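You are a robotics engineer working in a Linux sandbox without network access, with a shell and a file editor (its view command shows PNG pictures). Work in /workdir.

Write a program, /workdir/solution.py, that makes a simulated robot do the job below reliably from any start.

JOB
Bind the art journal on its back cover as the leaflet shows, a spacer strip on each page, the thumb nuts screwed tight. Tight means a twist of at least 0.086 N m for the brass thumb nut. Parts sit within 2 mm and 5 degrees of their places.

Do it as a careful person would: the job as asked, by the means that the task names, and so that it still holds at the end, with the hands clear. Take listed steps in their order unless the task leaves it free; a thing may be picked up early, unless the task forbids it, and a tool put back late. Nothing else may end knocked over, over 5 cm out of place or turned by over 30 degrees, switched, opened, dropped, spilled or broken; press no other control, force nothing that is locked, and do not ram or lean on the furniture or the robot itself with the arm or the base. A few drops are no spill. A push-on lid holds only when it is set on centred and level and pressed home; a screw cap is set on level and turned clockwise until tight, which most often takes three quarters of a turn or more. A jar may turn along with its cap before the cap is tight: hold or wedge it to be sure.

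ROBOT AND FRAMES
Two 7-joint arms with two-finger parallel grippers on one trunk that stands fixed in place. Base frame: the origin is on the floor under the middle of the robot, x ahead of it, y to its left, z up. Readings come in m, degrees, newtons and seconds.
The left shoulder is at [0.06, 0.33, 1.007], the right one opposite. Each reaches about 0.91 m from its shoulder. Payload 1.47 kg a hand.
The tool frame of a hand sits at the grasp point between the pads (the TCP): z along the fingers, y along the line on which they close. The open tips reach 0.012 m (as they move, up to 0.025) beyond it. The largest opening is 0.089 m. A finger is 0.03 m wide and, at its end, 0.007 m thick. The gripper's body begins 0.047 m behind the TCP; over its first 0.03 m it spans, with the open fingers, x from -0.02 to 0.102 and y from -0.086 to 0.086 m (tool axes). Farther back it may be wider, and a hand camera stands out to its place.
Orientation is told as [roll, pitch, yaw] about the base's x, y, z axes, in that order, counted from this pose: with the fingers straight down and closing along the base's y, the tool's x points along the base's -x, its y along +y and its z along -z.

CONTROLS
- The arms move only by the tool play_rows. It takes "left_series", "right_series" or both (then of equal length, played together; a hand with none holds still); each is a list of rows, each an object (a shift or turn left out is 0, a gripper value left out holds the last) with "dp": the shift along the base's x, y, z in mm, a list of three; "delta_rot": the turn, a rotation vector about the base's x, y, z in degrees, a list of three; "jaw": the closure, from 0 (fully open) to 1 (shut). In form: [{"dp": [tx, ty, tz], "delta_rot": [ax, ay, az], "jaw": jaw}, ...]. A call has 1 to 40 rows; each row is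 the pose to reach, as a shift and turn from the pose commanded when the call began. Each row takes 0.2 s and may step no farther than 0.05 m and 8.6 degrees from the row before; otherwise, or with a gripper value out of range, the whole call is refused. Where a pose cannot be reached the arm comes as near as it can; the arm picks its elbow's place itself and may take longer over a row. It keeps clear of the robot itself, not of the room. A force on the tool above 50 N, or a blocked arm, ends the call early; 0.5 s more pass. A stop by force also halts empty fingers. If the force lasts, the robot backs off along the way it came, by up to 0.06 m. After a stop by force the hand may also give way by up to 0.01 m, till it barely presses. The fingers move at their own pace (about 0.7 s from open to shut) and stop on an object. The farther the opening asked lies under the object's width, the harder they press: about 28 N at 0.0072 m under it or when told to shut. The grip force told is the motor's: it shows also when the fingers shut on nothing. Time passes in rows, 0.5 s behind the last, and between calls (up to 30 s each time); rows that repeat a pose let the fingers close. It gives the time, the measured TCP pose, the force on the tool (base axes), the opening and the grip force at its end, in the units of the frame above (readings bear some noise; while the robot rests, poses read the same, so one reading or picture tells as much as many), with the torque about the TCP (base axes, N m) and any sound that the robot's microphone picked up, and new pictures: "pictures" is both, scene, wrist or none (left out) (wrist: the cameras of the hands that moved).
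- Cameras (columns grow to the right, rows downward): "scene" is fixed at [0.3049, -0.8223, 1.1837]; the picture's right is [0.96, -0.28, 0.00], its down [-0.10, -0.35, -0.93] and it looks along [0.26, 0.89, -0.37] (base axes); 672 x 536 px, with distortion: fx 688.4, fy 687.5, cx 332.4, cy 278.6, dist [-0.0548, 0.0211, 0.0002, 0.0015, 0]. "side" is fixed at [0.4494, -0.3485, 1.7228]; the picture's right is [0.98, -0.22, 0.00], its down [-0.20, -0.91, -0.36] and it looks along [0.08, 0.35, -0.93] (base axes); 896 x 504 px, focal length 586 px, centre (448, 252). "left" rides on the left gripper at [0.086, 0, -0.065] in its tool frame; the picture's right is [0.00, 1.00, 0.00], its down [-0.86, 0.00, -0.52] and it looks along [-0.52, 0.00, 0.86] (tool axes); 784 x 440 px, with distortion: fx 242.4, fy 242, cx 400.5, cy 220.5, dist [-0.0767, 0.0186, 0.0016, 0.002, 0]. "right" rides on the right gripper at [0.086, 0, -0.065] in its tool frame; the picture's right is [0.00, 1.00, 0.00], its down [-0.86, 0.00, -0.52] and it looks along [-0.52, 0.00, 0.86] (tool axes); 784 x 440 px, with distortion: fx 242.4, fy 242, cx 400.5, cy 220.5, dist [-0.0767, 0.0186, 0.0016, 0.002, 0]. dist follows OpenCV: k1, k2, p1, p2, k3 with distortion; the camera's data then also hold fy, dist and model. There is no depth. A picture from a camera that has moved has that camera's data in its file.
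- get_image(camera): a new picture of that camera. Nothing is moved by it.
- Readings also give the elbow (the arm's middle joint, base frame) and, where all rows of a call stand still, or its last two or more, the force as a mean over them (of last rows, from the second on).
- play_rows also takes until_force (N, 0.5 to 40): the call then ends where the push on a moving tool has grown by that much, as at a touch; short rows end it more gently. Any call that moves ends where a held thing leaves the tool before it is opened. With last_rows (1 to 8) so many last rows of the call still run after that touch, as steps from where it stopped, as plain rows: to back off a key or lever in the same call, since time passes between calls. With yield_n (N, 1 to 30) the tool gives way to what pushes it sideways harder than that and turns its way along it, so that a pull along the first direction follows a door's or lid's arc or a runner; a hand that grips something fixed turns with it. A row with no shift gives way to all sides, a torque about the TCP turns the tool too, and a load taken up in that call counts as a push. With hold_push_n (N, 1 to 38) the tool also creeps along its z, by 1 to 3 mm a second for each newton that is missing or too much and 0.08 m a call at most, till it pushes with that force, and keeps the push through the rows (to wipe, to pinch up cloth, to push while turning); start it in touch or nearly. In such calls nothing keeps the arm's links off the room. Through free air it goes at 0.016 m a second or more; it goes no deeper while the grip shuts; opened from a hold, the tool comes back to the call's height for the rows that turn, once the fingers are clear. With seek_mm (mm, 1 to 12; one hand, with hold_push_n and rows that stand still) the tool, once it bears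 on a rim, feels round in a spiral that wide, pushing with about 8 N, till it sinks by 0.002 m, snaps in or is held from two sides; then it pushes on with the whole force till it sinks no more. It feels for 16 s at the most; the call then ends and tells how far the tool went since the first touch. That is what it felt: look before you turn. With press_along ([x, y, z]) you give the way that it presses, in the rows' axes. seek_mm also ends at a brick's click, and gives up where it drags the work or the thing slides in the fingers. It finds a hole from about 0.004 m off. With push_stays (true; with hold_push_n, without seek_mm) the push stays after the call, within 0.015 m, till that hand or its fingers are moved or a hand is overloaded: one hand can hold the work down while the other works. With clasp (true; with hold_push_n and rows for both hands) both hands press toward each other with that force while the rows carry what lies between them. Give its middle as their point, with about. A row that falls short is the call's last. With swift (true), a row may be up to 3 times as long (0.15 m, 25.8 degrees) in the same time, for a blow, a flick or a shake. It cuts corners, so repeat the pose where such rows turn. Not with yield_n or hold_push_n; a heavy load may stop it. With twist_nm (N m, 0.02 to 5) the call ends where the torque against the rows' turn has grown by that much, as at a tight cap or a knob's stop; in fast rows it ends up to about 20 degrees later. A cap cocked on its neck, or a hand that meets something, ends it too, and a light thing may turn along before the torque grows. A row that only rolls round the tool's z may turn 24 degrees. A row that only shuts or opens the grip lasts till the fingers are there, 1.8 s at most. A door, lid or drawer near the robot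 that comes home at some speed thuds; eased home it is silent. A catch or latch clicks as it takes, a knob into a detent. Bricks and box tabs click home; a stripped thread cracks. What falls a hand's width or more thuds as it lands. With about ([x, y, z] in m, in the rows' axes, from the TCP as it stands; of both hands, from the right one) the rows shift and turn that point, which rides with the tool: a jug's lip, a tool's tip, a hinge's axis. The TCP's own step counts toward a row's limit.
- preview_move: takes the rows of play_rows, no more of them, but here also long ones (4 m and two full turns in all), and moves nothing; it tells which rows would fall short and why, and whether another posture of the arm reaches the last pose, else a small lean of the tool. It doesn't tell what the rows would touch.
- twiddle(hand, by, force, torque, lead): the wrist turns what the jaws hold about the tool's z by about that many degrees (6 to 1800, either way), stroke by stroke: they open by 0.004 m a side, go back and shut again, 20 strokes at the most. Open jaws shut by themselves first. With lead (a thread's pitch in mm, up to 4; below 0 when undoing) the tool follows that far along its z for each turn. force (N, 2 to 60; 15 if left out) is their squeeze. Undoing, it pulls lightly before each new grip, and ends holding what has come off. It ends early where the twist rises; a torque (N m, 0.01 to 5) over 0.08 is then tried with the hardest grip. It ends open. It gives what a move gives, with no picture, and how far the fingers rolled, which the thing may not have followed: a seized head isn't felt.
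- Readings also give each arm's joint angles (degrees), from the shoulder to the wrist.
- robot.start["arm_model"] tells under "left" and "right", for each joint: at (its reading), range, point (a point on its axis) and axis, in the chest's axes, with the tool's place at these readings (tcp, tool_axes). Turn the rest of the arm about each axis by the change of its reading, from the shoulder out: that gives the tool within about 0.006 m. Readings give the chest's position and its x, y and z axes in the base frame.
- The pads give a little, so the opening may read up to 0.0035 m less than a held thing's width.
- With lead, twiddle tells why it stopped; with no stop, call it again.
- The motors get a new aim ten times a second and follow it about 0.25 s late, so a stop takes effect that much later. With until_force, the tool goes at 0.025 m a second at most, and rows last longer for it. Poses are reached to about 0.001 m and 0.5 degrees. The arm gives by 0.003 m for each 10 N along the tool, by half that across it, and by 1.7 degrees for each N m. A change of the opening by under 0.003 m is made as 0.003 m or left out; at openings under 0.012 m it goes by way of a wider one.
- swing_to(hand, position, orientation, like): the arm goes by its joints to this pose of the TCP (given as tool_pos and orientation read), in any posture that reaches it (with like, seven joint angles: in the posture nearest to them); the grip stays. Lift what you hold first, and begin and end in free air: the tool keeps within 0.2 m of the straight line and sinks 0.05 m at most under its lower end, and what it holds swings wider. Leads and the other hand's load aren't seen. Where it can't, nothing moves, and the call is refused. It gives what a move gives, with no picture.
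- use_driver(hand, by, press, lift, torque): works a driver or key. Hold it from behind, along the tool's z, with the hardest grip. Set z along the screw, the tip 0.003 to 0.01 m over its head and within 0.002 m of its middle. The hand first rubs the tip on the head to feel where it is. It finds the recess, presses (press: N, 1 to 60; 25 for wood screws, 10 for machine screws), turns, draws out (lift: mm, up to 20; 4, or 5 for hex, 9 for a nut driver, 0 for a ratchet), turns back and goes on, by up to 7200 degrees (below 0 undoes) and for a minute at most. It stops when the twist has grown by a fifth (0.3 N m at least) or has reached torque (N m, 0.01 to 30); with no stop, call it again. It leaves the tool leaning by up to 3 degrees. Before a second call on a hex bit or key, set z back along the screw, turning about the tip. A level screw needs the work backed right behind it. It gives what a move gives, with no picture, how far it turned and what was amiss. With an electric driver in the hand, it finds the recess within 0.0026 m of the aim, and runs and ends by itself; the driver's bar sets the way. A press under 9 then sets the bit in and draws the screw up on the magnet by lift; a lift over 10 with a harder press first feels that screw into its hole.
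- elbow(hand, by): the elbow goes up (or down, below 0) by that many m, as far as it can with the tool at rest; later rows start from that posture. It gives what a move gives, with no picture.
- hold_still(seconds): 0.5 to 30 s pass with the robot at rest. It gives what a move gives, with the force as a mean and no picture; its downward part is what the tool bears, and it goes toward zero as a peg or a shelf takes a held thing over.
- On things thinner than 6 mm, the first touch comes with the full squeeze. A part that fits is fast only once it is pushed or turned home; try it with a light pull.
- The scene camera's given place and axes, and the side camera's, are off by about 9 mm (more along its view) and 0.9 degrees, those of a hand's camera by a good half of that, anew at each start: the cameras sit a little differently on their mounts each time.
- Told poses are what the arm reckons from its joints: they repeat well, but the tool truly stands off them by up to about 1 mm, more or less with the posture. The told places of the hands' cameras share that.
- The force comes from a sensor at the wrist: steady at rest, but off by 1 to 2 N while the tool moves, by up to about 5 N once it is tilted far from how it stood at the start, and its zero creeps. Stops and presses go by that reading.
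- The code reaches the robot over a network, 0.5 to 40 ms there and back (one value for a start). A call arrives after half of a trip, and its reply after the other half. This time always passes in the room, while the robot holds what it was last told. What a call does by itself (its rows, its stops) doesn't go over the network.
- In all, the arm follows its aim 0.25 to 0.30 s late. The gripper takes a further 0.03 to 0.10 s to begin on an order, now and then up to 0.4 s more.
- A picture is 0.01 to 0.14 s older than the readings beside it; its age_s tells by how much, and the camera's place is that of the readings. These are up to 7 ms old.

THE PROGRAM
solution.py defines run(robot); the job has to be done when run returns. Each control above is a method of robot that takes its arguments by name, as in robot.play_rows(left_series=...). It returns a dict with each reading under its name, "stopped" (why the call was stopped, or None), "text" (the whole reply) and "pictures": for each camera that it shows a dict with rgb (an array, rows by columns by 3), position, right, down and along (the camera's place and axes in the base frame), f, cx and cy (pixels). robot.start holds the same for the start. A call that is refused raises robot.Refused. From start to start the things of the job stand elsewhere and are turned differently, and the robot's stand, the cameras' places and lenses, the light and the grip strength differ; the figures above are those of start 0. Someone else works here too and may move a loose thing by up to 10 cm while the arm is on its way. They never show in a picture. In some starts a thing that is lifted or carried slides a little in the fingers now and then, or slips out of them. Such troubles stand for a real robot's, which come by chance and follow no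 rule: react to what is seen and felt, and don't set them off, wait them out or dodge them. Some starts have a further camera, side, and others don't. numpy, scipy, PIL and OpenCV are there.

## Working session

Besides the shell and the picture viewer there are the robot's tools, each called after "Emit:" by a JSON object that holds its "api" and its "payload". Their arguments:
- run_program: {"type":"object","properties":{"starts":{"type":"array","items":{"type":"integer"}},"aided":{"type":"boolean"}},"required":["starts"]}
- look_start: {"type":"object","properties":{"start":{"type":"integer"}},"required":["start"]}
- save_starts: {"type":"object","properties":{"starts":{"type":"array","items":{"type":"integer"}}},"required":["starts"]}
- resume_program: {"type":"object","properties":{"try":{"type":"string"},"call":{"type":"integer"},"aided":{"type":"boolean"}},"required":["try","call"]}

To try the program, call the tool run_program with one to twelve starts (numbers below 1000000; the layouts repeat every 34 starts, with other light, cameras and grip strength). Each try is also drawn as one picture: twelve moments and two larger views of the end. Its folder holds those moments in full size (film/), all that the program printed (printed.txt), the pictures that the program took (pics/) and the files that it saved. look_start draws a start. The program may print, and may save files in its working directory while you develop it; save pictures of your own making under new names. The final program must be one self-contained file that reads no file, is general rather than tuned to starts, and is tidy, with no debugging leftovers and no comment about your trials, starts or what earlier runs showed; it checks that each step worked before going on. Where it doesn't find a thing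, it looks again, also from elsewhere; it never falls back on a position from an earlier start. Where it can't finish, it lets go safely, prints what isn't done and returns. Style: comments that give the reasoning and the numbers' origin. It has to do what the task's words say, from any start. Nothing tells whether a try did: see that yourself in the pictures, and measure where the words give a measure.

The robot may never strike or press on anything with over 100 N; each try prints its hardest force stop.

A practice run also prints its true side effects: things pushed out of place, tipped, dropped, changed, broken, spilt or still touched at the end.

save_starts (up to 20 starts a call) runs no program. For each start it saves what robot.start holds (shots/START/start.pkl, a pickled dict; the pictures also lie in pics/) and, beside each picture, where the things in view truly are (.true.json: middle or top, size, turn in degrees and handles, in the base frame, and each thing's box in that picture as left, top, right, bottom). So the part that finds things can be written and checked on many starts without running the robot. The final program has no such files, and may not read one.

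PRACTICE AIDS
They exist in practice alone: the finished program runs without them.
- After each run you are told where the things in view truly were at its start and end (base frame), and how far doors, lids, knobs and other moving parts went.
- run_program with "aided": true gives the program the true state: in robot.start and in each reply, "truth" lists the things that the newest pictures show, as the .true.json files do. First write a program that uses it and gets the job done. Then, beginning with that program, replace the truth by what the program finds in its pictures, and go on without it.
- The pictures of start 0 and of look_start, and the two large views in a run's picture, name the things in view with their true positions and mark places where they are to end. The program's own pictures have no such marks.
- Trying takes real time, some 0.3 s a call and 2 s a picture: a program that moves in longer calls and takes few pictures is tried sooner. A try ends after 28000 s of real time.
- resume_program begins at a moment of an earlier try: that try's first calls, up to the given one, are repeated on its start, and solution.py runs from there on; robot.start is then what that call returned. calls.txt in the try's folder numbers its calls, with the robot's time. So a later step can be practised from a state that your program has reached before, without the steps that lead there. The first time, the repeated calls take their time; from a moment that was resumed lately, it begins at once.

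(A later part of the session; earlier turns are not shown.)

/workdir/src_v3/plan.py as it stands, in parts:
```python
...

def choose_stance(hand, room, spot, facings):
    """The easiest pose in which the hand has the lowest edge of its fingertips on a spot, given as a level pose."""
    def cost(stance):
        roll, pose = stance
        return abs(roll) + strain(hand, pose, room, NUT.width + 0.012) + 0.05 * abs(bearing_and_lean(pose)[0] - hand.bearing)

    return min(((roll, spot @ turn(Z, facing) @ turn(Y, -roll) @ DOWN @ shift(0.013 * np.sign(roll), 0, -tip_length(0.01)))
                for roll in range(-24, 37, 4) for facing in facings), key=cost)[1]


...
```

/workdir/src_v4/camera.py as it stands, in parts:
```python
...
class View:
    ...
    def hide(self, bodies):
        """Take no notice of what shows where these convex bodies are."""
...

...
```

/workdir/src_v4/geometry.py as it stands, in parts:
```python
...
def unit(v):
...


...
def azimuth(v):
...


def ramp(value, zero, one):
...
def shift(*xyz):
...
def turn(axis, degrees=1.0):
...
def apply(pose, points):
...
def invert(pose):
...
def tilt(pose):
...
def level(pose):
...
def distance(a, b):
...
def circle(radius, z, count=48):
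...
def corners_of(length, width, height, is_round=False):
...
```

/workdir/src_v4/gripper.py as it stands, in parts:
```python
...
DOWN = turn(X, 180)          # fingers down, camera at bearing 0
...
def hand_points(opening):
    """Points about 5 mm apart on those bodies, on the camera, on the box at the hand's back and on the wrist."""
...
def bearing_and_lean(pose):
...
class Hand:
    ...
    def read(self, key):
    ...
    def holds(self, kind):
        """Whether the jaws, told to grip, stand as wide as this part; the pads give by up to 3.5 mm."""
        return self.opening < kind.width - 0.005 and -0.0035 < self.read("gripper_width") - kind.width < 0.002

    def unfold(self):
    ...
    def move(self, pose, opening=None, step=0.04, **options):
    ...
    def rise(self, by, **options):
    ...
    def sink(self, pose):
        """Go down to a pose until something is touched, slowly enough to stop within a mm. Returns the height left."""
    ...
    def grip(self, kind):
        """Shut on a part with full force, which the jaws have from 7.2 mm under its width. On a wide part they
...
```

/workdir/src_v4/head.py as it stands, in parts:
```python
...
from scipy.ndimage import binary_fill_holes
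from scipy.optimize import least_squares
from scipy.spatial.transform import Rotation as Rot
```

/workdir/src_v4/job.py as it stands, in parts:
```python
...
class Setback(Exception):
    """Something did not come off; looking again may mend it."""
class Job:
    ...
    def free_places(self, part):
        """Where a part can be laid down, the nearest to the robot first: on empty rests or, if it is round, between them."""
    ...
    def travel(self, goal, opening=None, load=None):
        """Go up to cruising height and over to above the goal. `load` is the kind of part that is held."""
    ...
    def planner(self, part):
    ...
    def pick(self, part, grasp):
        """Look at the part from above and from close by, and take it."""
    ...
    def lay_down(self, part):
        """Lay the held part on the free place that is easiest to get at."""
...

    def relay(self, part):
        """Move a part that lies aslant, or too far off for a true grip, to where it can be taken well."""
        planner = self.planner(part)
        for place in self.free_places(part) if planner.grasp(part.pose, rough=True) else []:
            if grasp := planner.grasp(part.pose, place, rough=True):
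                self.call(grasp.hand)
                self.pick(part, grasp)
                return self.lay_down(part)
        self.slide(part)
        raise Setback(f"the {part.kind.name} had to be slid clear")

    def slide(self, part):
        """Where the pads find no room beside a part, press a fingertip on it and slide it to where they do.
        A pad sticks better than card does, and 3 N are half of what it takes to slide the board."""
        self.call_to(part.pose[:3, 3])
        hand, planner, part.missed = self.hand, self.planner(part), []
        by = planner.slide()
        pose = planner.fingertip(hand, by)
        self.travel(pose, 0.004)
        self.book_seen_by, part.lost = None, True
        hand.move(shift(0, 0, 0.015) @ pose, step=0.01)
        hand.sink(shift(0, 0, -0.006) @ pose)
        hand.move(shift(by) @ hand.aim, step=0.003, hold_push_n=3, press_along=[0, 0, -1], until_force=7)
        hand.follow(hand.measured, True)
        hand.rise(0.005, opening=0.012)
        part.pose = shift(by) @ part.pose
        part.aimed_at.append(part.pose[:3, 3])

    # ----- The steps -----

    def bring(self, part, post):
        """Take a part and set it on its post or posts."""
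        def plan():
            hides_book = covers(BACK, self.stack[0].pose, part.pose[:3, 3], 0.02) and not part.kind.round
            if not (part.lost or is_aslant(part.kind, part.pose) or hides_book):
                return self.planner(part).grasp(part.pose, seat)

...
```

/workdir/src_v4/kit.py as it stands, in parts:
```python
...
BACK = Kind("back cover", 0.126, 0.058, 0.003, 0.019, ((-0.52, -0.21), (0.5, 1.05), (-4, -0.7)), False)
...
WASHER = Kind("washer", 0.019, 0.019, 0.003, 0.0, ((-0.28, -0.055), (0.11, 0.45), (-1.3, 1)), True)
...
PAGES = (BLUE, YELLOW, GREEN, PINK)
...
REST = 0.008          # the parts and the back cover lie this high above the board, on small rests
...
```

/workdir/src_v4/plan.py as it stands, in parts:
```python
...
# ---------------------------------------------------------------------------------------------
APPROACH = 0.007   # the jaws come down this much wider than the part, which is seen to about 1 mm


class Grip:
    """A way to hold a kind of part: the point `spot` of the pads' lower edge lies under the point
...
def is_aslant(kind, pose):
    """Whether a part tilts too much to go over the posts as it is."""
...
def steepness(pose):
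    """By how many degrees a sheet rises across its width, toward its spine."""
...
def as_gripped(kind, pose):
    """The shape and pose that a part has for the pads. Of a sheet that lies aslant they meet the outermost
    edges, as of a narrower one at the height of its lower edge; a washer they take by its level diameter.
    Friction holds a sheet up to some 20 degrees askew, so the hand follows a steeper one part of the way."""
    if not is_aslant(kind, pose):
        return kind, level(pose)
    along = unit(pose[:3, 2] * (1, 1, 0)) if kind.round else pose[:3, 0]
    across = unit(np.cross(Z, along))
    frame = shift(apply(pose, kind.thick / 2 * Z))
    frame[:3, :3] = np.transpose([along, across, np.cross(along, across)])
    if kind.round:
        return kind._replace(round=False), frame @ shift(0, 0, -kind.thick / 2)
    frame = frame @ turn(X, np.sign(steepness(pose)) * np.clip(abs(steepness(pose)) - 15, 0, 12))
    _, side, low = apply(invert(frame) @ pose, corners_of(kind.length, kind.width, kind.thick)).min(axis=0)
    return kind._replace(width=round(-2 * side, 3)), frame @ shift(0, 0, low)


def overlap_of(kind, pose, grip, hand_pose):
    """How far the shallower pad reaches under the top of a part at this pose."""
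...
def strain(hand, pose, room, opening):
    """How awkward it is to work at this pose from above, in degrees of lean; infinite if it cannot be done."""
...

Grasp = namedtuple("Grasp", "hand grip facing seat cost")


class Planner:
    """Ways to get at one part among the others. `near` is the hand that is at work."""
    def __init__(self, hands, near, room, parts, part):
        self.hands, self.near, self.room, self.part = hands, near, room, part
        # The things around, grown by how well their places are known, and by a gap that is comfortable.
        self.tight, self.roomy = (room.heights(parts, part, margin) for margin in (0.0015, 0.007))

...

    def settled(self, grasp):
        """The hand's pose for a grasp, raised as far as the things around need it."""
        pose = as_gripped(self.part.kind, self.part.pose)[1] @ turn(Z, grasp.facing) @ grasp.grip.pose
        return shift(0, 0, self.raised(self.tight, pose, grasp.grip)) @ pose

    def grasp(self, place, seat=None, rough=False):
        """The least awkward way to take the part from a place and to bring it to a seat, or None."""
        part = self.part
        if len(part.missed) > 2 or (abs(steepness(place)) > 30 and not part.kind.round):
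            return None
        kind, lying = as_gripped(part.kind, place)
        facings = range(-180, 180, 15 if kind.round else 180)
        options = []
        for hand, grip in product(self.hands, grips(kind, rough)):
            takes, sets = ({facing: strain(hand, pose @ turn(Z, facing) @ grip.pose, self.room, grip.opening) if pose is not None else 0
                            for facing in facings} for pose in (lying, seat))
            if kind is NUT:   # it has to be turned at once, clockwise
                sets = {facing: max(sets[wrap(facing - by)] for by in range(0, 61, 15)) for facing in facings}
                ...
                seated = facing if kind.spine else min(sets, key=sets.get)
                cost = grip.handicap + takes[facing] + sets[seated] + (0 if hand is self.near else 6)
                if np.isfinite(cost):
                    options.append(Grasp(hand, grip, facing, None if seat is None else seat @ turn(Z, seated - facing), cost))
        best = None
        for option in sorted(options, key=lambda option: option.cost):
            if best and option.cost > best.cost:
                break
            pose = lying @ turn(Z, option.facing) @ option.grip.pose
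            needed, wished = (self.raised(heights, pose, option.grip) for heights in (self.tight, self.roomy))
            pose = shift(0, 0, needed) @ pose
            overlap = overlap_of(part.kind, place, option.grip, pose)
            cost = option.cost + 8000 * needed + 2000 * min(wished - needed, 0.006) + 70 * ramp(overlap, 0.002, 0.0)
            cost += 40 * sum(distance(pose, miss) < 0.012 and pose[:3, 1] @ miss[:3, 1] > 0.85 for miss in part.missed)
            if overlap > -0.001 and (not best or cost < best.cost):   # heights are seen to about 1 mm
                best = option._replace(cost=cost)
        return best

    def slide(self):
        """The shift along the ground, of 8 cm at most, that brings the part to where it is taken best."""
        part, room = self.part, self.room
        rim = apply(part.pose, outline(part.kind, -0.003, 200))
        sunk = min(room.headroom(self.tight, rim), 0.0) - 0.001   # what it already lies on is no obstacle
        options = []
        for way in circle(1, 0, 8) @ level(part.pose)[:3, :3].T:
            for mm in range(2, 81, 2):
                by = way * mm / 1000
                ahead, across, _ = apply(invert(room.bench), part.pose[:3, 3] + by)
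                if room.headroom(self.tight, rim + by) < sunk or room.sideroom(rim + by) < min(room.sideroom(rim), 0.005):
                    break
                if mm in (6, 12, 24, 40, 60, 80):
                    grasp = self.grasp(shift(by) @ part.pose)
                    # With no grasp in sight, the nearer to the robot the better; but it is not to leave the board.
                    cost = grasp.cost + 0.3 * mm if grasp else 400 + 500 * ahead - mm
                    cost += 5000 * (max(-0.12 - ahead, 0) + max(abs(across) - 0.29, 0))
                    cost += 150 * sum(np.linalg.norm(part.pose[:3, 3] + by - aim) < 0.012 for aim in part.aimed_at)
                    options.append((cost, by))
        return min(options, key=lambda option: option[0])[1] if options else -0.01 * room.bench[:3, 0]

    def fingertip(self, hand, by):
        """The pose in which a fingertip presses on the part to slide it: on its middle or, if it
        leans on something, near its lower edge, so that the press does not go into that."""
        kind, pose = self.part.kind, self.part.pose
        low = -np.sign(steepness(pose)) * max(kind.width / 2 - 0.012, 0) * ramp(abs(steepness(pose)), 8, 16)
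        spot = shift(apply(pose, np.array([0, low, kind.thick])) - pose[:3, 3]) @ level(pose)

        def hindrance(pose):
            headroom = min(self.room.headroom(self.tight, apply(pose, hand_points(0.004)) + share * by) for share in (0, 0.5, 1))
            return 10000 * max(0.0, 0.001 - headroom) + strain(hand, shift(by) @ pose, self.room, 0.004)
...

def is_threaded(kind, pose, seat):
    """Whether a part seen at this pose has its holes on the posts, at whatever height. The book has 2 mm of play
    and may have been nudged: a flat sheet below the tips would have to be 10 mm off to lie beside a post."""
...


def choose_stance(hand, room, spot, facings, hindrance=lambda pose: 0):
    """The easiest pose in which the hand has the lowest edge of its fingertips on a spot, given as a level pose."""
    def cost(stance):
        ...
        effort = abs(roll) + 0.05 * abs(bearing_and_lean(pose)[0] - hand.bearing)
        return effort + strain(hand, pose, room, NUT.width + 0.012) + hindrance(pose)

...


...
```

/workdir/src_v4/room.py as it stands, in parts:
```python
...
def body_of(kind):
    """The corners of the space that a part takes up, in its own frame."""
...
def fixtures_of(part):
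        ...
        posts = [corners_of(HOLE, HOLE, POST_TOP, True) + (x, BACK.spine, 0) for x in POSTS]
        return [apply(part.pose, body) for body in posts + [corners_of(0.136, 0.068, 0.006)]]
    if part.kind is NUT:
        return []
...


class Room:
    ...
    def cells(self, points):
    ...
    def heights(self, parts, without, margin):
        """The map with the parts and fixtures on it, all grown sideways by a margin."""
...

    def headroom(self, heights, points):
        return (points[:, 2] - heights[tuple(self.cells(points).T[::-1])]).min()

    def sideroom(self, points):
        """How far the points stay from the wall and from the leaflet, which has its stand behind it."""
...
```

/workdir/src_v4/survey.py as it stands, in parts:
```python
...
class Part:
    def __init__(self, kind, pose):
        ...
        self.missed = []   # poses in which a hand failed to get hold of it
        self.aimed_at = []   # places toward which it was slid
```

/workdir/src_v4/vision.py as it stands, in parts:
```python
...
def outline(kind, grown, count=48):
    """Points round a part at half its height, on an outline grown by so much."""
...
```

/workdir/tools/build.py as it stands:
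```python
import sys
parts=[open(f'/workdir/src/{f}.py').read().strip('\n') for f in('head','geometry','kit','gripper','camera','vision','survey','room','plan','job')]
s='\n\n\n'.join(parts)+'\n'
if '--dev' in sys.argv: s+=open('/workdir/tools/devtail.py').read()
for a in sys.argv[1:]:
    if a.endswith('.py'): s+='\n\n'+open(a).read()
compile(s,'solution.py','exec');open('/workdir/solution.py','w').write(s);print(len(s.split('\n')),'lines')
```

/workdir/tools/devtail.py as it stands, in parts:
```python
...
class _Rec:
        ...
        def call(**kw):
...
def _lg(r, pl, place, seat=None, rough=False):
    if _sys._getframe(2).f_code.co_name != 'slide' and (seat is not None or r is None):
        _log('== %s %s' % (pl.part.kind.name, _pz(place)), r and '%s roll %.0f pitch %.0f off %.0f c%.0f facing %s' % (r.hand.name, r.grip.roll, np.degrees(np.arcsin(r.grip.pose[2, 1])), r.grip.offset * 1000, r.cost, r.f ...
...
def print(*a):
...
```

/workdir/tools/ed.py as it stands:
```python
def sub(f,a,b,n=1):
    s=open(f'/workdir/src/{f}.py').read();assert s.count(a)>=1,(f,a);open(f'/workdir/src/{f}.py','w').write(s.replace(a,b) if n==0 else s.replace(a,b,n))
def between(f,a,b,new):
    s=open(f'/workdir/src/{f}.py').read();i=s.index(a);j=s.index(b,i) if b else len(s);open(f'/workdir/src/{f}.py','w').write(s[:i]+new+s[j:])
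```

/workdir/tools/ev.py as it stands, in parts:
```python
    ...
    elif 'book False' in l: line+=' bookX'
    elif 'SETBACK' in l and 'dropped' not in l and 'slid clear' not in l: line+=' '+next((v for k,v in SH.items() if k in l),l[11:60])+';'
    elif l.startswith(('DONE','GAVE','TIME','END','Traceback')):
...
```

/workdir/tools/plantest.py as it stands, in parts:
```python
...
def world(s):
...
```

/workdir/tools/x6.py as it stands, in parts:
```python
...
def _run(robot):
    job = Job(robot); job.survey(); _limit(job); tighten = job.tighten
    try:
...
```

```bash
cd /workdir; cat > /tmp/e1.py <<'E'
exec(open('/workdir/tools/ed.py').read())
# brackets
sub('room','''        return [apply(part.pose, body) for body in posts + [corners_of(0.136, 0.068, 0.006)]]
''','''        brackets = [corners_of(*size, 0.006) + np.multiply(place, (*corner, 0)) for corner in product((-1, 1), repeat=2)
                    for size, place in (((0.018, 0.004), (0.059, 0.032, 0)), ((0.004, 0.018), (0.066, 0.025, 0)))]
        return [apply(part.pose, body) for body in posts + brackets]
''')
sub('room','''    def headroom(self, heights, points):
        return (points[:, 2] - heights[tuple(self.cells(points).T[::-1])]).min()
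''','''    def above(self, heights, points):
        """How high each point is above the map."""
        return points[:, 2] - heights[tuple(self.cells(points).T[::-1])]
''')
sub('head','import least_squares','import least_squares, linprog')
sub('plan','''    Friction holds a sheet up to some 20 degrees askew, so the hand follows a steeper one part of the way."""''',
'''    A sheet that is held over 16 degrees askew may flip up, so the hand follows a steep one but for 12."""''')
sub('plan','np.clip(abs(steepness(pose)) - 15, 0, 12))','max(abs(steepness(pose)) - 12, 0))')
sub('plan','''Grasp = namedtuple("Grasp", "hand grip facing seat cost")
''','''Grasp = namedtuple("Grasp", "hand grip facing seat cost")
Push = namedtuple("Push", "hand pose by on_ground cost")
''')
between('plan','''        self.hands, self.near, self.room, self.part = hands''','''    def settled''','''        self.hands, self.near, self.room, self.parts, self.part = hands, near, room, parts, part
        # The things around: as they are, grown by how well their places are known, and by a gap that is comfortable.
        self.bare, self.tight, self.roomy = (room.heights(parts, part, margin) for margin in (0.0, 0.0015, 0.007))

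    def raised(self, heights, pose, grip):
        points = np.vstack([hand_points(grip.opening), hand_points(grip.kind.width)])
        return max(0.0, 0.001 - self.room.above(heights, apply(pose, points)).min())

''')
sub('plan','''        if len(part.missed) > 2 or (abs(steepness(place)) > 30 and not part.kind.round):
''','''        if len(part.missed) > 2:
''')
between('plan','''            pose = lying @ turn(Z, option.facing) @ option.grip.pose
''','''def is_threaded''','''            pose = lying @ turn(Z, option.facing) @ option.grip.pose
            needed = self.raised(self.tight, pose, option.grip)
            overlap = overlap_of(part.kind, place, option.grip, shift(0, 0, needed) @ pose)
            askew = np.degrees(np.arcsin(abs(pose[:3, 1] @ place[:3, 2])))
            if overlap < -0.001 or askew > 16.5:   # heights are seen to about 1 mm
                continue
            wished = self.raised(self.roomy, pose, option.grip)
            cost = option.cost + 8000 * needed + 2000 * min(wished - needed, 0.006) + 70 * ramp(overlap, 0.002, 0.0)
            cost += 40 * sum(distance(pose, miss) < 0.012 and pose[:3, 1] @ miss[:3, 1] > 0.85 for miss in part.missed)
            if not best or cost < best.cost:
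                best = option._replace(cost=cost)
        return best

    def resting(self, pose):
        """How the part comes to lie at the place of this pose: on the lowest plane that clears all that is under it."""
        kind, flat = self.part.kind, level(pose)
        under = np.vstack([outline(kind, grown, 200) for grown in np.arange(-0.001, -kind.width / 2, -0.003)]) * (1, 1, 0)
        gaps = self.room.above(self.bare, apply(flat, under))
        up, along, across = linprog([1, 0, 0], -np.c_[np.ones(len(under)), under[:, :2]], gaps, bounds=(None, None)).x
        return flat @ shift(0, 0, up) @ turn(np.degrees(np.arctan([across, -along, 0])))

    def free_way(self, way):
        """How many mm, up to 80, the part can slide this way before its rim meets something."""
        part, room = self.part, self.room
        rim = apply(part.pose, outline(part.kind, -0.0015, 200) * (1, 1, 0))
        sunk = np.minimum(room.above(self.bare, rim), 0.0) - 0.0015   # what it already lies on is no obstacle
        for mm in range(0, 80, 2):
            moved = rim + way * (mm + 2) / 1000
            if (room.above(self.bare, moved) < sunk).any() or room.sideroom(moved) < min(room.sideroom(rim), 0.005):
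                return mm
        return 80

    def pushers(self, by):
        """The ways to shift the part so, with the tips of the nearly shut fingers behind its edge."""
        kind, room, way = self.part.kind, self.room, unit(by)
        along = turn(Z, azimuth(way))
        rim = apply(invert(along) @ self.part.pose, outline(kind, 0, 400))
        with_part = room.heights(self.parts, None, 0.0015)
        path = np.linspace(0, by + RUN_UP * way, 2 + int(np.linalg.norm(by) / 0.005))
        for facing, roll in product(range(0, 360, 90), range(-24, 37, 4)):
            turned = turn(Z, facing) @ turn(Y, -roll) @ DOWN
            if turned[0, 2] > 0.01:   # fingers that slant forward would ride up on the part
                continue
            points = apply(turned, hand_points(PUSHING))
            lowest = points[points[:, 2] < points[:, 2].min() + 0.0002]
            leading = lowest[lowest[:, 0] > lowest[:, 0].max() - 0.0005]
            # A push a little off the middle turns a part by a few degrees only.
            for aside in np.array([0, -1, 1]) * min(0.35 * np.ptp(leading[:, 1]) + 0.15 * np.ptp(rim[:, 1]), 0.01):
                met = rim[abs(rim[:, 1] - rim[:, 1].mean() - aside) < np.ptp(leading[:, 1]) / 2 + 0.001]
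                behind, _, height = met[met[:, 0].argmin()]
                # The tips go as low as they can, to keep up with a part that drops off what it leans on.
                pose = along @ shift((behind - RUN_UP, rim[:, 1].mean() + aside, height - 0.025) - leading.mean(axis=0)) @ turned
                start = apply(pose, hand_points(PUSHING))
                swept = (start[start[:, 2] < room.level + 0.05] + path[:, None]).reshape(-1, 3)
                ground, needed, wished = (0.001 - room.above(*pair).min()
                                          for pair in ((with_part, start), (self.tight, swept), (self.roomy, swept)))
                needed = max(needed, ground, 0.0)
                overlap = 0.025 + kind.thick / 2 - needed
                pose = shift(0, 0, needed) @ pose
                cost = abs(roll) + 1000 * abs(aside) + 10 * (np.ptp(leading[:, 1]) < 0.01)
                cost += 2000 * np.clip(wished - needed, 0, 0.006) + 70 * ramp(overlap, 0.002, 0.0)
                for hand in self.hands if overlap > 0 else []:
                    effort = max(strain(hand, shift(step) @ pose, room, PUSHING) for step in path[[0, -1]])
                    yield Push(hand, pose, by, ground > needed - 0.0005, cost + effort + (0 if hand is self.near else 6))

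    def push(self):
        """The Push after which the part is taken best, or None."""
        part, options = self.part, []
        for way in circle(1, 0, 8 if part.kind.round else 4) @ level(part.pose)[:3, :3].T:
            for mm in np.setdiff1d(np.minimum((6, 12, 18, 26, 40, 60, 80), self.free_way(way)), (0, 2)):
                place = shift(way * mm / 1000) @ part.pose
                push = min(self.pushers(way * mm / 1000), key=lambda push: push.cost, default=None)
                if push is None or np.isinf(push.cost):
                    break
                grasp = self.grasp(self.resting(place), rough=True)
                ahead, across, _ = apply(invert(self.room.bench), place[:3, 3])
                # With no grasp in sight, the nearer to the robot the better; but it is not to leave the board.
                cost = push.cost + (grasp.cost + 0.3 * mm if grasp else 400 + 500 * ahead - mm)
                cost += 5000 * (max(-0.12 - ahead, 0) + max(abs(across) - 0.29, 0))
                cost += 150 * sum(np.linalg.norm(place[:3, 3] - aim) < 0.012 for aim in part.aimed_at)
                options.append(push._replace(cost=cost))
        return min(options, key=lambda push: push.cost, default=None)


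''')
sub('plan','''which is seen to about 1 mm
''','''which is seen to about 1 mm
PUSHING = 0.004    # their opening while they push a part; shut on nothing, they would press on each other
RUN_UP = 0.005     # they come down this far behind the part that they push
''')
sub('plan','''def choose_stance(hand, room, spot, facings, hindrance=lambda pose: 0):''','''def choose_stance(hand, room, spot, facings):''')
sub('plan','''NUT.width + 0.012) + hindrance(pose)''','''NUT.width + 0.012)''')
between('job','''        self.slide(part)
''','''    # ----- The steps''','''        self.push(part)
        raise Setback(f"the {part.kind.name} had to be pushed clear")

    def push(self, part):
        """Where the pads find no room beside a part, push it by its edge to where they do."""
        part.missed, part.lost = [], True
        push = self.planner(part).push()
        if push is None:
            raise Setback(f"the {part.kind.name} cannot be got at")
        hand, way = push.hand, unit(push.by)
        self.call(hand)
        self.travel(push.pose, PUSHING)
        self.book_seen_by = None
        part.aimed_at.append(part.pose[:3, 3] + push.by)
        hand.move(shift(0, 0, np.ptp(apply(part.pose, body_of(part.kind))[:, 2]) + 0.015) @ push.pose, step=0.01)
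        # The tips feel for the ground and glide just above it; 4 N stop them, short of the 6 that slide the board.
        deeper = 0.003 * push.on_ground
        if hand.sink(shift(0, 0, -deeper) @ push.pose) < deeper + 0.003:
            start = hand.aim
            hand.move(shift(push.by + RUN_UP * way + 0.0004 * Z) @ start, step=0.004, until_force=4)
            part.pose = shift(hand.aim[:3, 3] - start[:3, 3] - RUN_UP * way) @ part.pose
            hand.move(shift(-0.003 * way) @ hand.aim)
        hand.rise(0.005, opening=0.012)

''')
sub('survey','toward which it was slid','toward which it was pushed')
sub('gripper','''        """Whether the jaws, told to grip, stand as wide as this part; the pads give by up to 3.5 mm."""
        return self.opening < kind.width - 0.005 and -0.0035 < self.read("gripper_width") - kind.width < 0.002
''','''        """Whether the jaws, told to grip, stand as wide as this part. The pads give by up to 3.5 mm,
        and a page that is held askew is narrower still."""
        less = 0.006 if kind.width > 0.03 else 0.0035
        return self.opening < kind.width - 0.005 and -less < self.read("gripper_width") - kind.width < 0.002
''')
E
python3 /tmp/e1.py; grep -n headroom src/*.py
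sed -i "s/!= 'slide' and/!= 'push' and/; s/^_wrap('slide'.*/_wrap('push', lambda r, pl: _log('    SLIDE', r and _f(r.by[:2], d=0), 'cpu %.0f' % _tm.process_time(), r and (r.hand.name, _pz(r.pose), r.on_ground, round(r.cost))), Planner)/" tools/devtail.py
sed -i "s/'slid clear'/'pushed clear'/" tools/ev.py
cat > tools/hard.py <<'E'
src=open('/workdir/tools/plantest.py').read().split("if __name__")[0];exec(src)
def gs(PL,p,place,g):
    if not g: return 'none'
    return '%s r%d p%d o%d c%d'%(g.hand.name[0],g.grip.roll,round(np.degrees(np.arcsin(g.grip.pose[2,1]))),g.grip.offset*1e3,g.cost)
def case(s,idx,x,y,z,tx=0,ty=0,nstack=0):
    hands,R,parts=world(s);p=parts[idx];h=.003
    for q in parts[1:idx]:
        if not q.kind.round: q.pose=parts[0].pose@shift(0,BACK.spine-q.kind.spine,h);h+=q.kind.thick
    p.pose=R.bench@shift(x/1e3,y/1e3,(z-757)/1e3)@turn(Z,-90)@turn(Y,-tx)@turn(X,ty)
    PL=Planner(hands,hands[1],R,parts,p);t0=time.time();g=PL.grasp(p.pose,rough=True);t1=time.time()
    r=PL.resting(p.pose)
    o='%d %s (%d,%d,%d) t%d,%d rest z%.0f t%.0f: '%(s,p.kind.name[:5],x,y,z,tx,ty,r[2,3]*1e3,tilt(r))+gs(PL,p,p.pose,g)
    if g: o+=' ov%.1f'%(1e3*overlap_of(p.kind,p.pose,g.grip,PL.settled(g)))
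    u=PL.push();t2=time.time()
    if u:
        b,l=bearing_and_lean(u.pose);r=PL.resting(shift(u.by)@p.pose)
        o+=' | push %s %s bearing %.0f lean %s tip z%.1f %s c%.0f -> t%.0f %s'%((u.by[:2]*1e3).round(),u.hand.name[0],b,l[:2].round(),1e3*apply(u.pose,hand_points(PUSHING))[:,2].min(),'G'*int(u.on_ground),u.cost,tilt(r),gs(PL,p,r,PL.grasp(r,rough=True)))
    print(o,'t %.1f %.1f'%(t1-t0,t2-t1),flush=True)
C=[(11,1,-90,236,755.5,0,-14),(22,1,-84,236,754.5,0,-12),(11,1,-80,236,754,0,-10),(11,3,-2,0,780,0,33),(11,5,76,233,757),(22,5,36,236,758.5,0,-3),(16,2,-46,43,749),(16,2,-46,0,749),(11,2,-46,10,749),(22,2,-46,0,749),(16,4,-44,-28,752,3,0),(5,9,-18,-17,781,0,5),(11,1,-4,2,777,0,40),(5,1,-6,0,774.5,0,31),(11,1,-16,20,760),(23,7,-16,-20,776),(11,10,-21,-56,784),(11,10,-40,-56,752,0,25),(11,10,0,-76,749),(17,10,3,-70,749),(11,12,42,10,749)]
k=int(sys.argv[1]) if len(sys.argv)>1 else None
for c in (C if k is None else C[k::2]): case(*c)
E
python3 tools/build.py; (python3 tools/hard.py 0 > /tmp/h0 2>&1 & python3 tools/hard.py 1 > /tmp/h1 2>&1; wait); cat /tmp/h0 /tmp/h1
```

```text
1664 lines
11 blue  (-90,236,755) t0,-14 rest z756 t15: l r0 p0 o0 c103 ov0.9 | push [ 0. 40.] l bearing -90 lean [-4.  0.] tip z758.0  c58 -> t12 l r0 p0 o45 c30 t 0.7 11.8
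11 blue  (-80,236,754) t0,-10 rest z755 t12: none | push [ 0. 40.] l bearing -90 lean [0. 0.] tip z753.3  c86 -> t12 l r8 p0 o-45 c61 t 0.7 10.4
11 green (76,233,757) t0,0 rest z757 t18: none | push [-18.   0.] l bearing -0 lean [ -0. -36.] tip z752.6 G c166 -> t0 l r0 p-7 o-10 c105 t 0.3 6.2
16 space (-46,43,749) t0,0 rest z749 t0: l r0 p0 o-45 c80 ov2.0 | push [ 0. 40.] l bearing -90 lean [0. 0.] tip z750.0 G c75 -> t0 l r0 p0 o-10 c51 t 0.7 12.9
11 space (-46,10,749) t0,0 rest z749 t0: none | push [  0. -80.] l bearing -90 lean [-0.  0.] tip z750.0 G c112 -> t0 r r0 p0 o-20 c74 t 0.7 10.3
16 space (-44,-28,752) t3,0 rest z749 t0: none | push [  0. -60.] l bearing -90 lean [-0.  0.] tip z750.0 G c88 -> t0 r r0 p0 o-10 c57 t 0.8 13.1
11 blue  (-4,2,777) t0,40 rest z781 t34: l r0 p0 o0 c135 ov0.3 | push [ 0. -6.] l bearing -90 lean [-0.  0.] tip z764.0 G c39 -> t34 l r0 p0 o0 c23 t 1.1 2.1
11 blue  (-16,20,760) t0,0 rest z762 t2: l r0 p-4 o10 c111 ov1.3 | push [ 0. -6.] l bearing -90 lean [-0.  0.] tip z750.0 G c76 -> t2 l r12 p0 o0 c61 t 0.5 7.2
11 washe (-21,-56,784) t0,0 rest z784 t0: r r8 p0 o0 c68 ov1.6 | push [-4. -4.] r bearing 45 lean [ 8. -8.] tip z785.2 G c72 -> t0 r r20 p0 o0 c35 t 0.9 47.2
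11 washe (0,-76,749) t0,0 rest z749 t0: none | push [-12.   0.] r bearing -0 lean [ -0. -16.] tip z750.0 G c415 -> t42 none t 0.7 2.4
11 thumb (42,10,749) t0,0 rest z749 t0: none | push [ 0. 80.] l bearing -0 lean [ -0. -24.] tip z754.8 G c124 -> t0 l r12 p0 o0 c45 t 0.5 8.8
22 blue  (-84,236,754) t0,-12 rest z755 t13: none | push [ 0. 40.] l bearing -90 lean [-4.  0.] tip z758.0  c90 -> t13 l r8 p0 o-45 c62 t 0.7 12.1
11 yello (-2,0,780) t0,33 rest z781 t38: l r0 p0 o0 c45 ov2.8 | push [-6.  0.] l bearing -0 lean [ -0. -20.] tip z789.0 G c45 -> t33 l r0 p0 o0 c20 t 0.7 9.1
22 green (36,236,758) t0,-3 rest z755 t12: l r0 p4 o0 c99 ov2.1 | push [18.  0.] l bearing -90 lean [0. 0.] tip z760.3 G c16 -> t0 l r0 p0 o0 c8 t 0.6 18.6
16 space (-46,0,749) t0,0 rest z749 t0: none | push [ 0. 80.] l bearing -90 lean [0. 0.] tip z750.0 G c93 -> t0 l r0 p0 o-20 c56 t 0.9 13.6
22 space (-46,0,749) t0,0 rest z749 t0: none | push [ 0. 42.] l bearing -90 lean [0. 0.] tip z750.0 G c81 -> t6 l r16 p0 o45 c56 t 0.9 14.6
5 front (-18,-17,781) t0,5 rest z778 t0: r r0 p4 o10 c103 ov3.3 | push [  0. -60.] r bearing 90 lean [-0. -0.] tip z779.2 G c35 -> t20 r r0 p0 o-10 c11 t 0.7 17.1
5 blue  (-6,0,774) t0,31 rest z780 t33: l r0 p0 o0 c78 ov1.5 t 0.7 0.0
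23 pink  (-16,-20,776) t0,0 rest z773 t0: r r0 p0 o10 c83 ov1.4 | push [  0. -60.] r bearing 90 lean [ 4. -0.] tip z773.9 G c44 -> t8 r r0 p0 o-10 c11 t 0.5 14.7
11 washe (-40,-56,752) t0,25 rest z757 t45: none | push [  0. -18.] r bearing 90 lean [ 4. -0.] tip z750.0 G c57 -> t43 r r0 p0 o0 c19 t 0.1 11.3
17 washe (3,-70,749) t0,0 rest z769 t67: none | push [-10.   0.] r bearing 90 lean [-4. -0.] tip z750.0 G c421 -> t67 none t 1.0 0.5
```

```bash
cd /workdir; cat > /tmp/e2.py <<'E'
exec(open('/workdir/tools/ed.py').read())
sub('plan','''        gaps = self.room.above(self.bare, apply(flat, under))
''','''        gaps = self.room.above(self.bare, apply(flat, under))
        gaps[gaps < -0.002 - apply(pose, under)[:, 2].max() + flat[2, 3]] = REST   # it cannot climb
''')
sub('plan','''                behind, _, height = met[met[:, 0].argmin()]
''','''                behind, _, height = met[met[:, 0] < met[:, 0].min() + 0.001].mean(axis=0)
''')
sub('plan','''                ground, needed, wished = (0.001 - room.above(*pair).min()
                                          for pair in ((with_part, start), (self.tight, swept), (self.roomy, swept)))
                needed = max(needed, ground, 0.0)
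''','''                ground, beside, needed, wished = (0.001 - room.above(*pair).min() for pair in
                                                  ((self.tight, start), (with_part, start), (self.tight, swept), (self.roomy, swept)))
                needed = max(needed, beside, 0.0)
''')
sub('plan','''        if len(part.missed) > 2:
            return None
''','')
between('job','''    def relay(self, part):''','''        hand, way = push.hand''','''    def relay(self, part):
        """Move a part that lies aslant, or too far off for a true grip, to where it can be taken well.
        If the pads have little or no room beside it, push it to where they have."""
        planner = self.planner(part)
        grasps = (planner.grasp(part.pose, place, rough=True) for place in self.free_places(part))
        grasp = planner.grasp(part.pose, rough=True) and next(filter(None, grasps), None)
        doubt = grasp.cost + 60 * len(part.missed) if grasp else np.inf
        push = planner.push() if doubt > 120 else None
        if push and push.cost < doubt - 50:
            self.push(part, push)
            raise Setback(f"the {part.kind.name} had to be pushed clear")
        if not grasp:
            part.lost = True
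            raise Setback(f"the {part.kind.name} cannot be got at")
        self.call(grasp.hand)
        self.pick(part, grasp)
        self.lay_down(part)

    def push(self, part, push):
''')
sub('job','''        self.book_seen_by = None
        part.aimed_at''','''        self.book_seen_by, part.missed, part.lost = None, [], True
        part.aimed_at''')
sub('job','''            if not (part.lost or is_aslant(part.kind, part.pose) or hides_book):''','''            if not (part.lost or is_aslant(part.kind, part.pose) or hides_book or len(part.missed) > 1):''')
E
python3 /tmp/e2.py; python3 tools/build.py; (python3 tools/hard.py 0 > /tmp/h0 2>&1 & python3 tools/hard.py 1 > /tmp/h1 2>&1; wait); cat /tmp/h0 /tmp/h1 | cut -c1-190
```

```text
1665 lines
11 blue  (-90,236,755) t0,-14 rest z756 t15: l r0 p0 o0 c103 ov0.9 | push [ 0. 40.] l bearing -90 lean [-4.  0.] tip z758.0  c58 -> t12 l r0 p0 o45 c30 t 0.7 12.2
11 blue  (-80,236,754) t0,-10 rest z755 t12: none | push [ 0. 40.] l bearing -90 lean [0. 0.] tip z753.3  c86 -> t12 l r8 p0 o-45 c61 t 0.7 10.2
11 green (76,233,757) t0,0 rest z757 t18: none | push [-18.   0.] l bearing -0 lean [ -0. -36.] tip z752.6  c166 -> t0 l r0 p-7 o-10 c105 t 0.3 6.2
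16 space (-46,43,749) t0,0 rest z749 t0: l r0 p0 o-45 c80 ov2.0 | push [ 0. 40.] l bearing -90 lean [0. 0.] tip z750.0 G c75 -> t0 l r0 p0 o-10 c51 t 0.7 13.0
11 space (-46,10,749) t0,0 rest z749 t0: none | push [  0. -80.] l bearing -90 lean [-0.  0.] tip z750.0 G c112 -> t0 r r0 p0 o-20 c74 t 0.6 10.6
16 space (-44,-28,752) t3,0 rest z749 t0: none | push [  0. -60.] l bearing -90 lean [-0.  0.] tip z750.0 G c88 -> t0 r r0 p0 o-10 c57 t 0.9 13.4
11 blue  (-4,2,777) t0,40 rest z781 t34: l r0 p0 o0 c135 ov0.3 | push [ 0. -6.] l bearing -90 lean [-0.  0.] tip z764.0 G c39 -> t34 l r0 p0 o0 c23 t 1.1 2.2
11 blue  (-16,20,760) t0,0 rest z760 t0: l r0 p-4 o10 c111 ov1.3 | push [ 0. 26.] l bearing -90 lean [-24.   0.] tip z761.0 G c99 -> t0 l r0 p0 o-45 c34 t 0.5 7.9
11 washe (-21,-56,784) t0,0 rest z784 t0: r r8 p0 o0 c68 ov1.6 | push [-4. -4.] r bearing 45 lean [ 8. -8.] tip z785.2 G c72 -> t0 r r20 p0 o0 c35 t 0.9 46.9
11 washe (0,-76,749) t0,0 rest z749 t0: none | push [-12.   0.] r bearing -0 lean [ -0. -12.] tip z750.0 G c415 -> t0 none t 0.8 4.7
11 thumb (42,10,749) t0,0 rest z749 t0: none | push [ 0. 80.] l bearing -0 lean [ -0. -24.] tip z754.8 G c124 -> t0 l r12 p0 o0 c45 t 0.5 10.6
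22 blue  (-84,236,754) t0,-12 rest z755 t13: none | push [ 0. 40.] l bearing -90 lean [0. 0.] tip z750.0 G c96 -> t13 l r8 p0 o-45 c62 t 0.8 12.6
11 yello (-2,0,780) t0,33 rest z781 t38: l r0 p0 o0 c45 ov2.8 | push [-6.  0.] l bearing -0 lean [ -0. -20.] tip z789.0  c45 -> t33 l r0 p0 o0 c20 t 0.7 9.2
22 green (36,236,758) t0,-3 rest z755 t12: l r0 p4 o0 c99 ov2.1 | push [18.  0.] l bearing -90 lean [0. 0.] tip z760.3 G c16 -> t0 l r0 p0 o0 c8 t 0.7 19.1
16 space (-46,0,749) t0,0 rest z749 t0: none | push [ 0. 80.] l bearing -90 lean [0. 0.] tip z750.0 G c93 -> t0 l r0 p0 o-20 c56 t 0.9 14.0
22 space (-46,0,749) t0,0 rest z749 t0: none | push [  0. -80.] l bearing -90 lean [-0.  0.] tip z750.0 G c99 -> t0 l r0 p0 o10 c63 t 1.0 15.9
5 front (-18,-17,781) t0,5 rest z778 t0: r r0 p4 o10 c103 ov3.3 | push [  0. -60.] r bearing 90 lean [-0. -0.] tip z779.2 G c35 -> t20 r r0 p0 o-10 c11 t 0.7 17.4
5 blue  (-6,0,774) t0,31 rest z765 t4: l r0 p0 o0 c78 ov1.5 t 0.7 0.0
23 pink  (-16,-20,776) t0,0 rest z773 t0: r r0 p0 o10 c83 ov1.4 | push [  0. -60.] r bearing 90 lean [ 4. -0.] tip z773.9 G c44 -> t8 r r0 p0 o-10 c11 t 0.5 15.0
11 washe (-40,-56,752) t0,25 rest z749 t0: none | push [  0. -40.] r bearing 90 lean [ 4. -0.] tip z750.0 G c97 -> t0 r r0 p0 o0 c52 t 0.1 17.0
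17 washe (3,-70,749) t0,0 rest z749 t0: none | push [-10.   0.] r bearing 90 lean [-4. -0.] tip z750.0 G c421 -> t0 none t 1.1 2.7
```

```bash
cd /workdir; cat > /tmp/e3.py <<'E'
exec(open('/workdir/tools/ed.py').read())
sub('room','corners_of(*size, 0.006)','corners_of(*size, BACK.thick)')
sub('plan','''outline(part.kind, -0.0015, 200) * (1, 1, 0))
''','''outline(part.kind, -0.004 if part.kind.round else -0.0015, 200) * (1, 1, 0))   # a round one glances off
''')
E
python3 /tmp/e3.py
cat >> tools/x6.py <<'E'
_sa = see_astray
_JOB = [None]
def see_astray(views, kind, around):
    if kind is WASHER:
        for v in views: v.hide([apply(p.pose, corners_of(.12, .055, .006)) for p in _JOB[0].loose if p.kind in PAGES])
    return _sa(views, kind, around)
E
sed -i 's/job = Job(robot); job.survey()/job = _JOB[0] = Job(robot); job.survey()/' tools/x6.py
python3 tools/build.py; sed -i 's/^for c in (C if/if len(sys.argv)>2: C=[C[int(i)] for i in sys.argv[2:]]\nfor c in (C if/' tools/hard.py; (python3 tools/hard.py 0 12 13 14 18 19 3 > /tmp/h0 2>&1 & python3 tools/hard.py 1 12 13 14 18 19 3 > /tmp/h1 2>&1; wait); cat /tmp/h0 /tmp/h1 | cut -c1-190; python3 tools/mock.py tools/x6.py tools/x6a.py 2>&1 | tail -5 | cut -c1-200; python3 tools/build.py --dev tools/x6.py tools/x6a.py
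```

```text
1665 lines
11 blue  (-4,2,777) t0,40 rest z780 t37: l r0 p0 o0 c135 ov0.3 | push [ 0. -6.] l bearing -90 lean [-0.  0.] tip z761.0 G c58 -> t37 l r0 p0 o0 c42 t 1.2 9.9
11 blue  (-16,20,760) t0,0 rest z760 t0: l r8 p0 o-45 c91 ov2.1 | push [ 0. 26.] l bearing -90 lean [-24.   0.] tip z761.0 G c96 -> t0 l r0 p0 o-45 c34 t 0.4 13.0
17 washe (3,-70,749) t0,0 rest z749 t0: none | push [-12.   0.] r bearing 90 lean [-4. -0.] tip z750.0 G c418 -> t0 none t 1.0 2.6
5 blue  (-6,0,774) t0,31 rest z763 t7: l r0 p0 o0 c78 ov1.5 | push [-80.   0.] r bearing 90 lean [-0. -0.] tip z782.1  c66 -> t0 l r16 p0 o0 c35 t 0.8 5.6
11 washe (0,-76,749) t0,0 rest z749 t0: none | push [-60.   0.] r bearing -0 lean [ -0. -12.] tip z750.0 G c107 -> t0 r r0 p0 o0 c52 t 0.8 12.5
11 yello (-2,0,780) t0,33 rest z781 t38: l r0 p0 o0 c45 ov2.8 | push [6. 0.] l bearing 0 lean [-0. -0.] tip z763.3  c56 -> t41 l r0 p0 o0 c35 t 0.6 9.3
DONE thumb nut 4
  #608 t661 r n3  (666.3 17.6 838.2) F(0.0 0.0 0.0) Tz0.00 w28.0  ['']
  #609 t664 r n14  (510.0 -489.9 1007.2) F(0.0 0.0 0.0) Tz0.00 w89.0  ['']
  #610 t665 r n1  (510.0 -489.9 1007.2) F(0.0 0.0 0.0) Tz0.00 w89.0  ['']
END cpu 45 wall 43
1803 lines
```

```bash
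cd /workdir; cat > /tmp/e4.py <<'E'
exec(open('/workdir/tools/ed.py').read())
sub('plan','''            cost += 40 * sum(distance''','''            cost += 70 * ramp(abs(steepness(place)), 17, 40) * (not part.kind.round)
            cost += 40 * sum(distance''')
E
python3 /tmp/e4.py;python3 tools/build.py;  (python3 tools/hard.py 0 12 13 3 > /tmp/h0 2>&1 & python3 tools/hard.py 1 12 13 3 > /tmp/h1 2>&1; wait); cat /tmp/h0 /tmp/h1 | cut -c1-190; python3 tools/build.py --dev tools/x6.py tools/x6a.py
```

```text
1666 lines
11 blue  (-4,2,777) t0,40 rest z780 t37: l r0 p0 o0 c205 ov0.3 | push [-40.   0.] l bearing -0 lean [ -0. -20.] tip z788.5  c114 -> t0 l r0 p0 o0 c79 t 1.1 13.0
11 yello (-2,0,780) t0,33 rest z781 t38: l r0 p0 o0 c94 ov2.8 | push [-80.   0.] l bearing -0 lean [ -0. -20.] tip z789.0  c123 -> t12 l r20 p0 o0 c76 t 1.0 12.0
5 blue  (-6,0,774) t0,31 rest z763 t7: l r0 p0 o0 c120 ov1.5 | push [-80.   0.] r bearing 90 lean [-0. -0.] tip z782.1  c66 -> t0 l r16 p0 o0 c35 t 1.0 6.0
1804 lines
```

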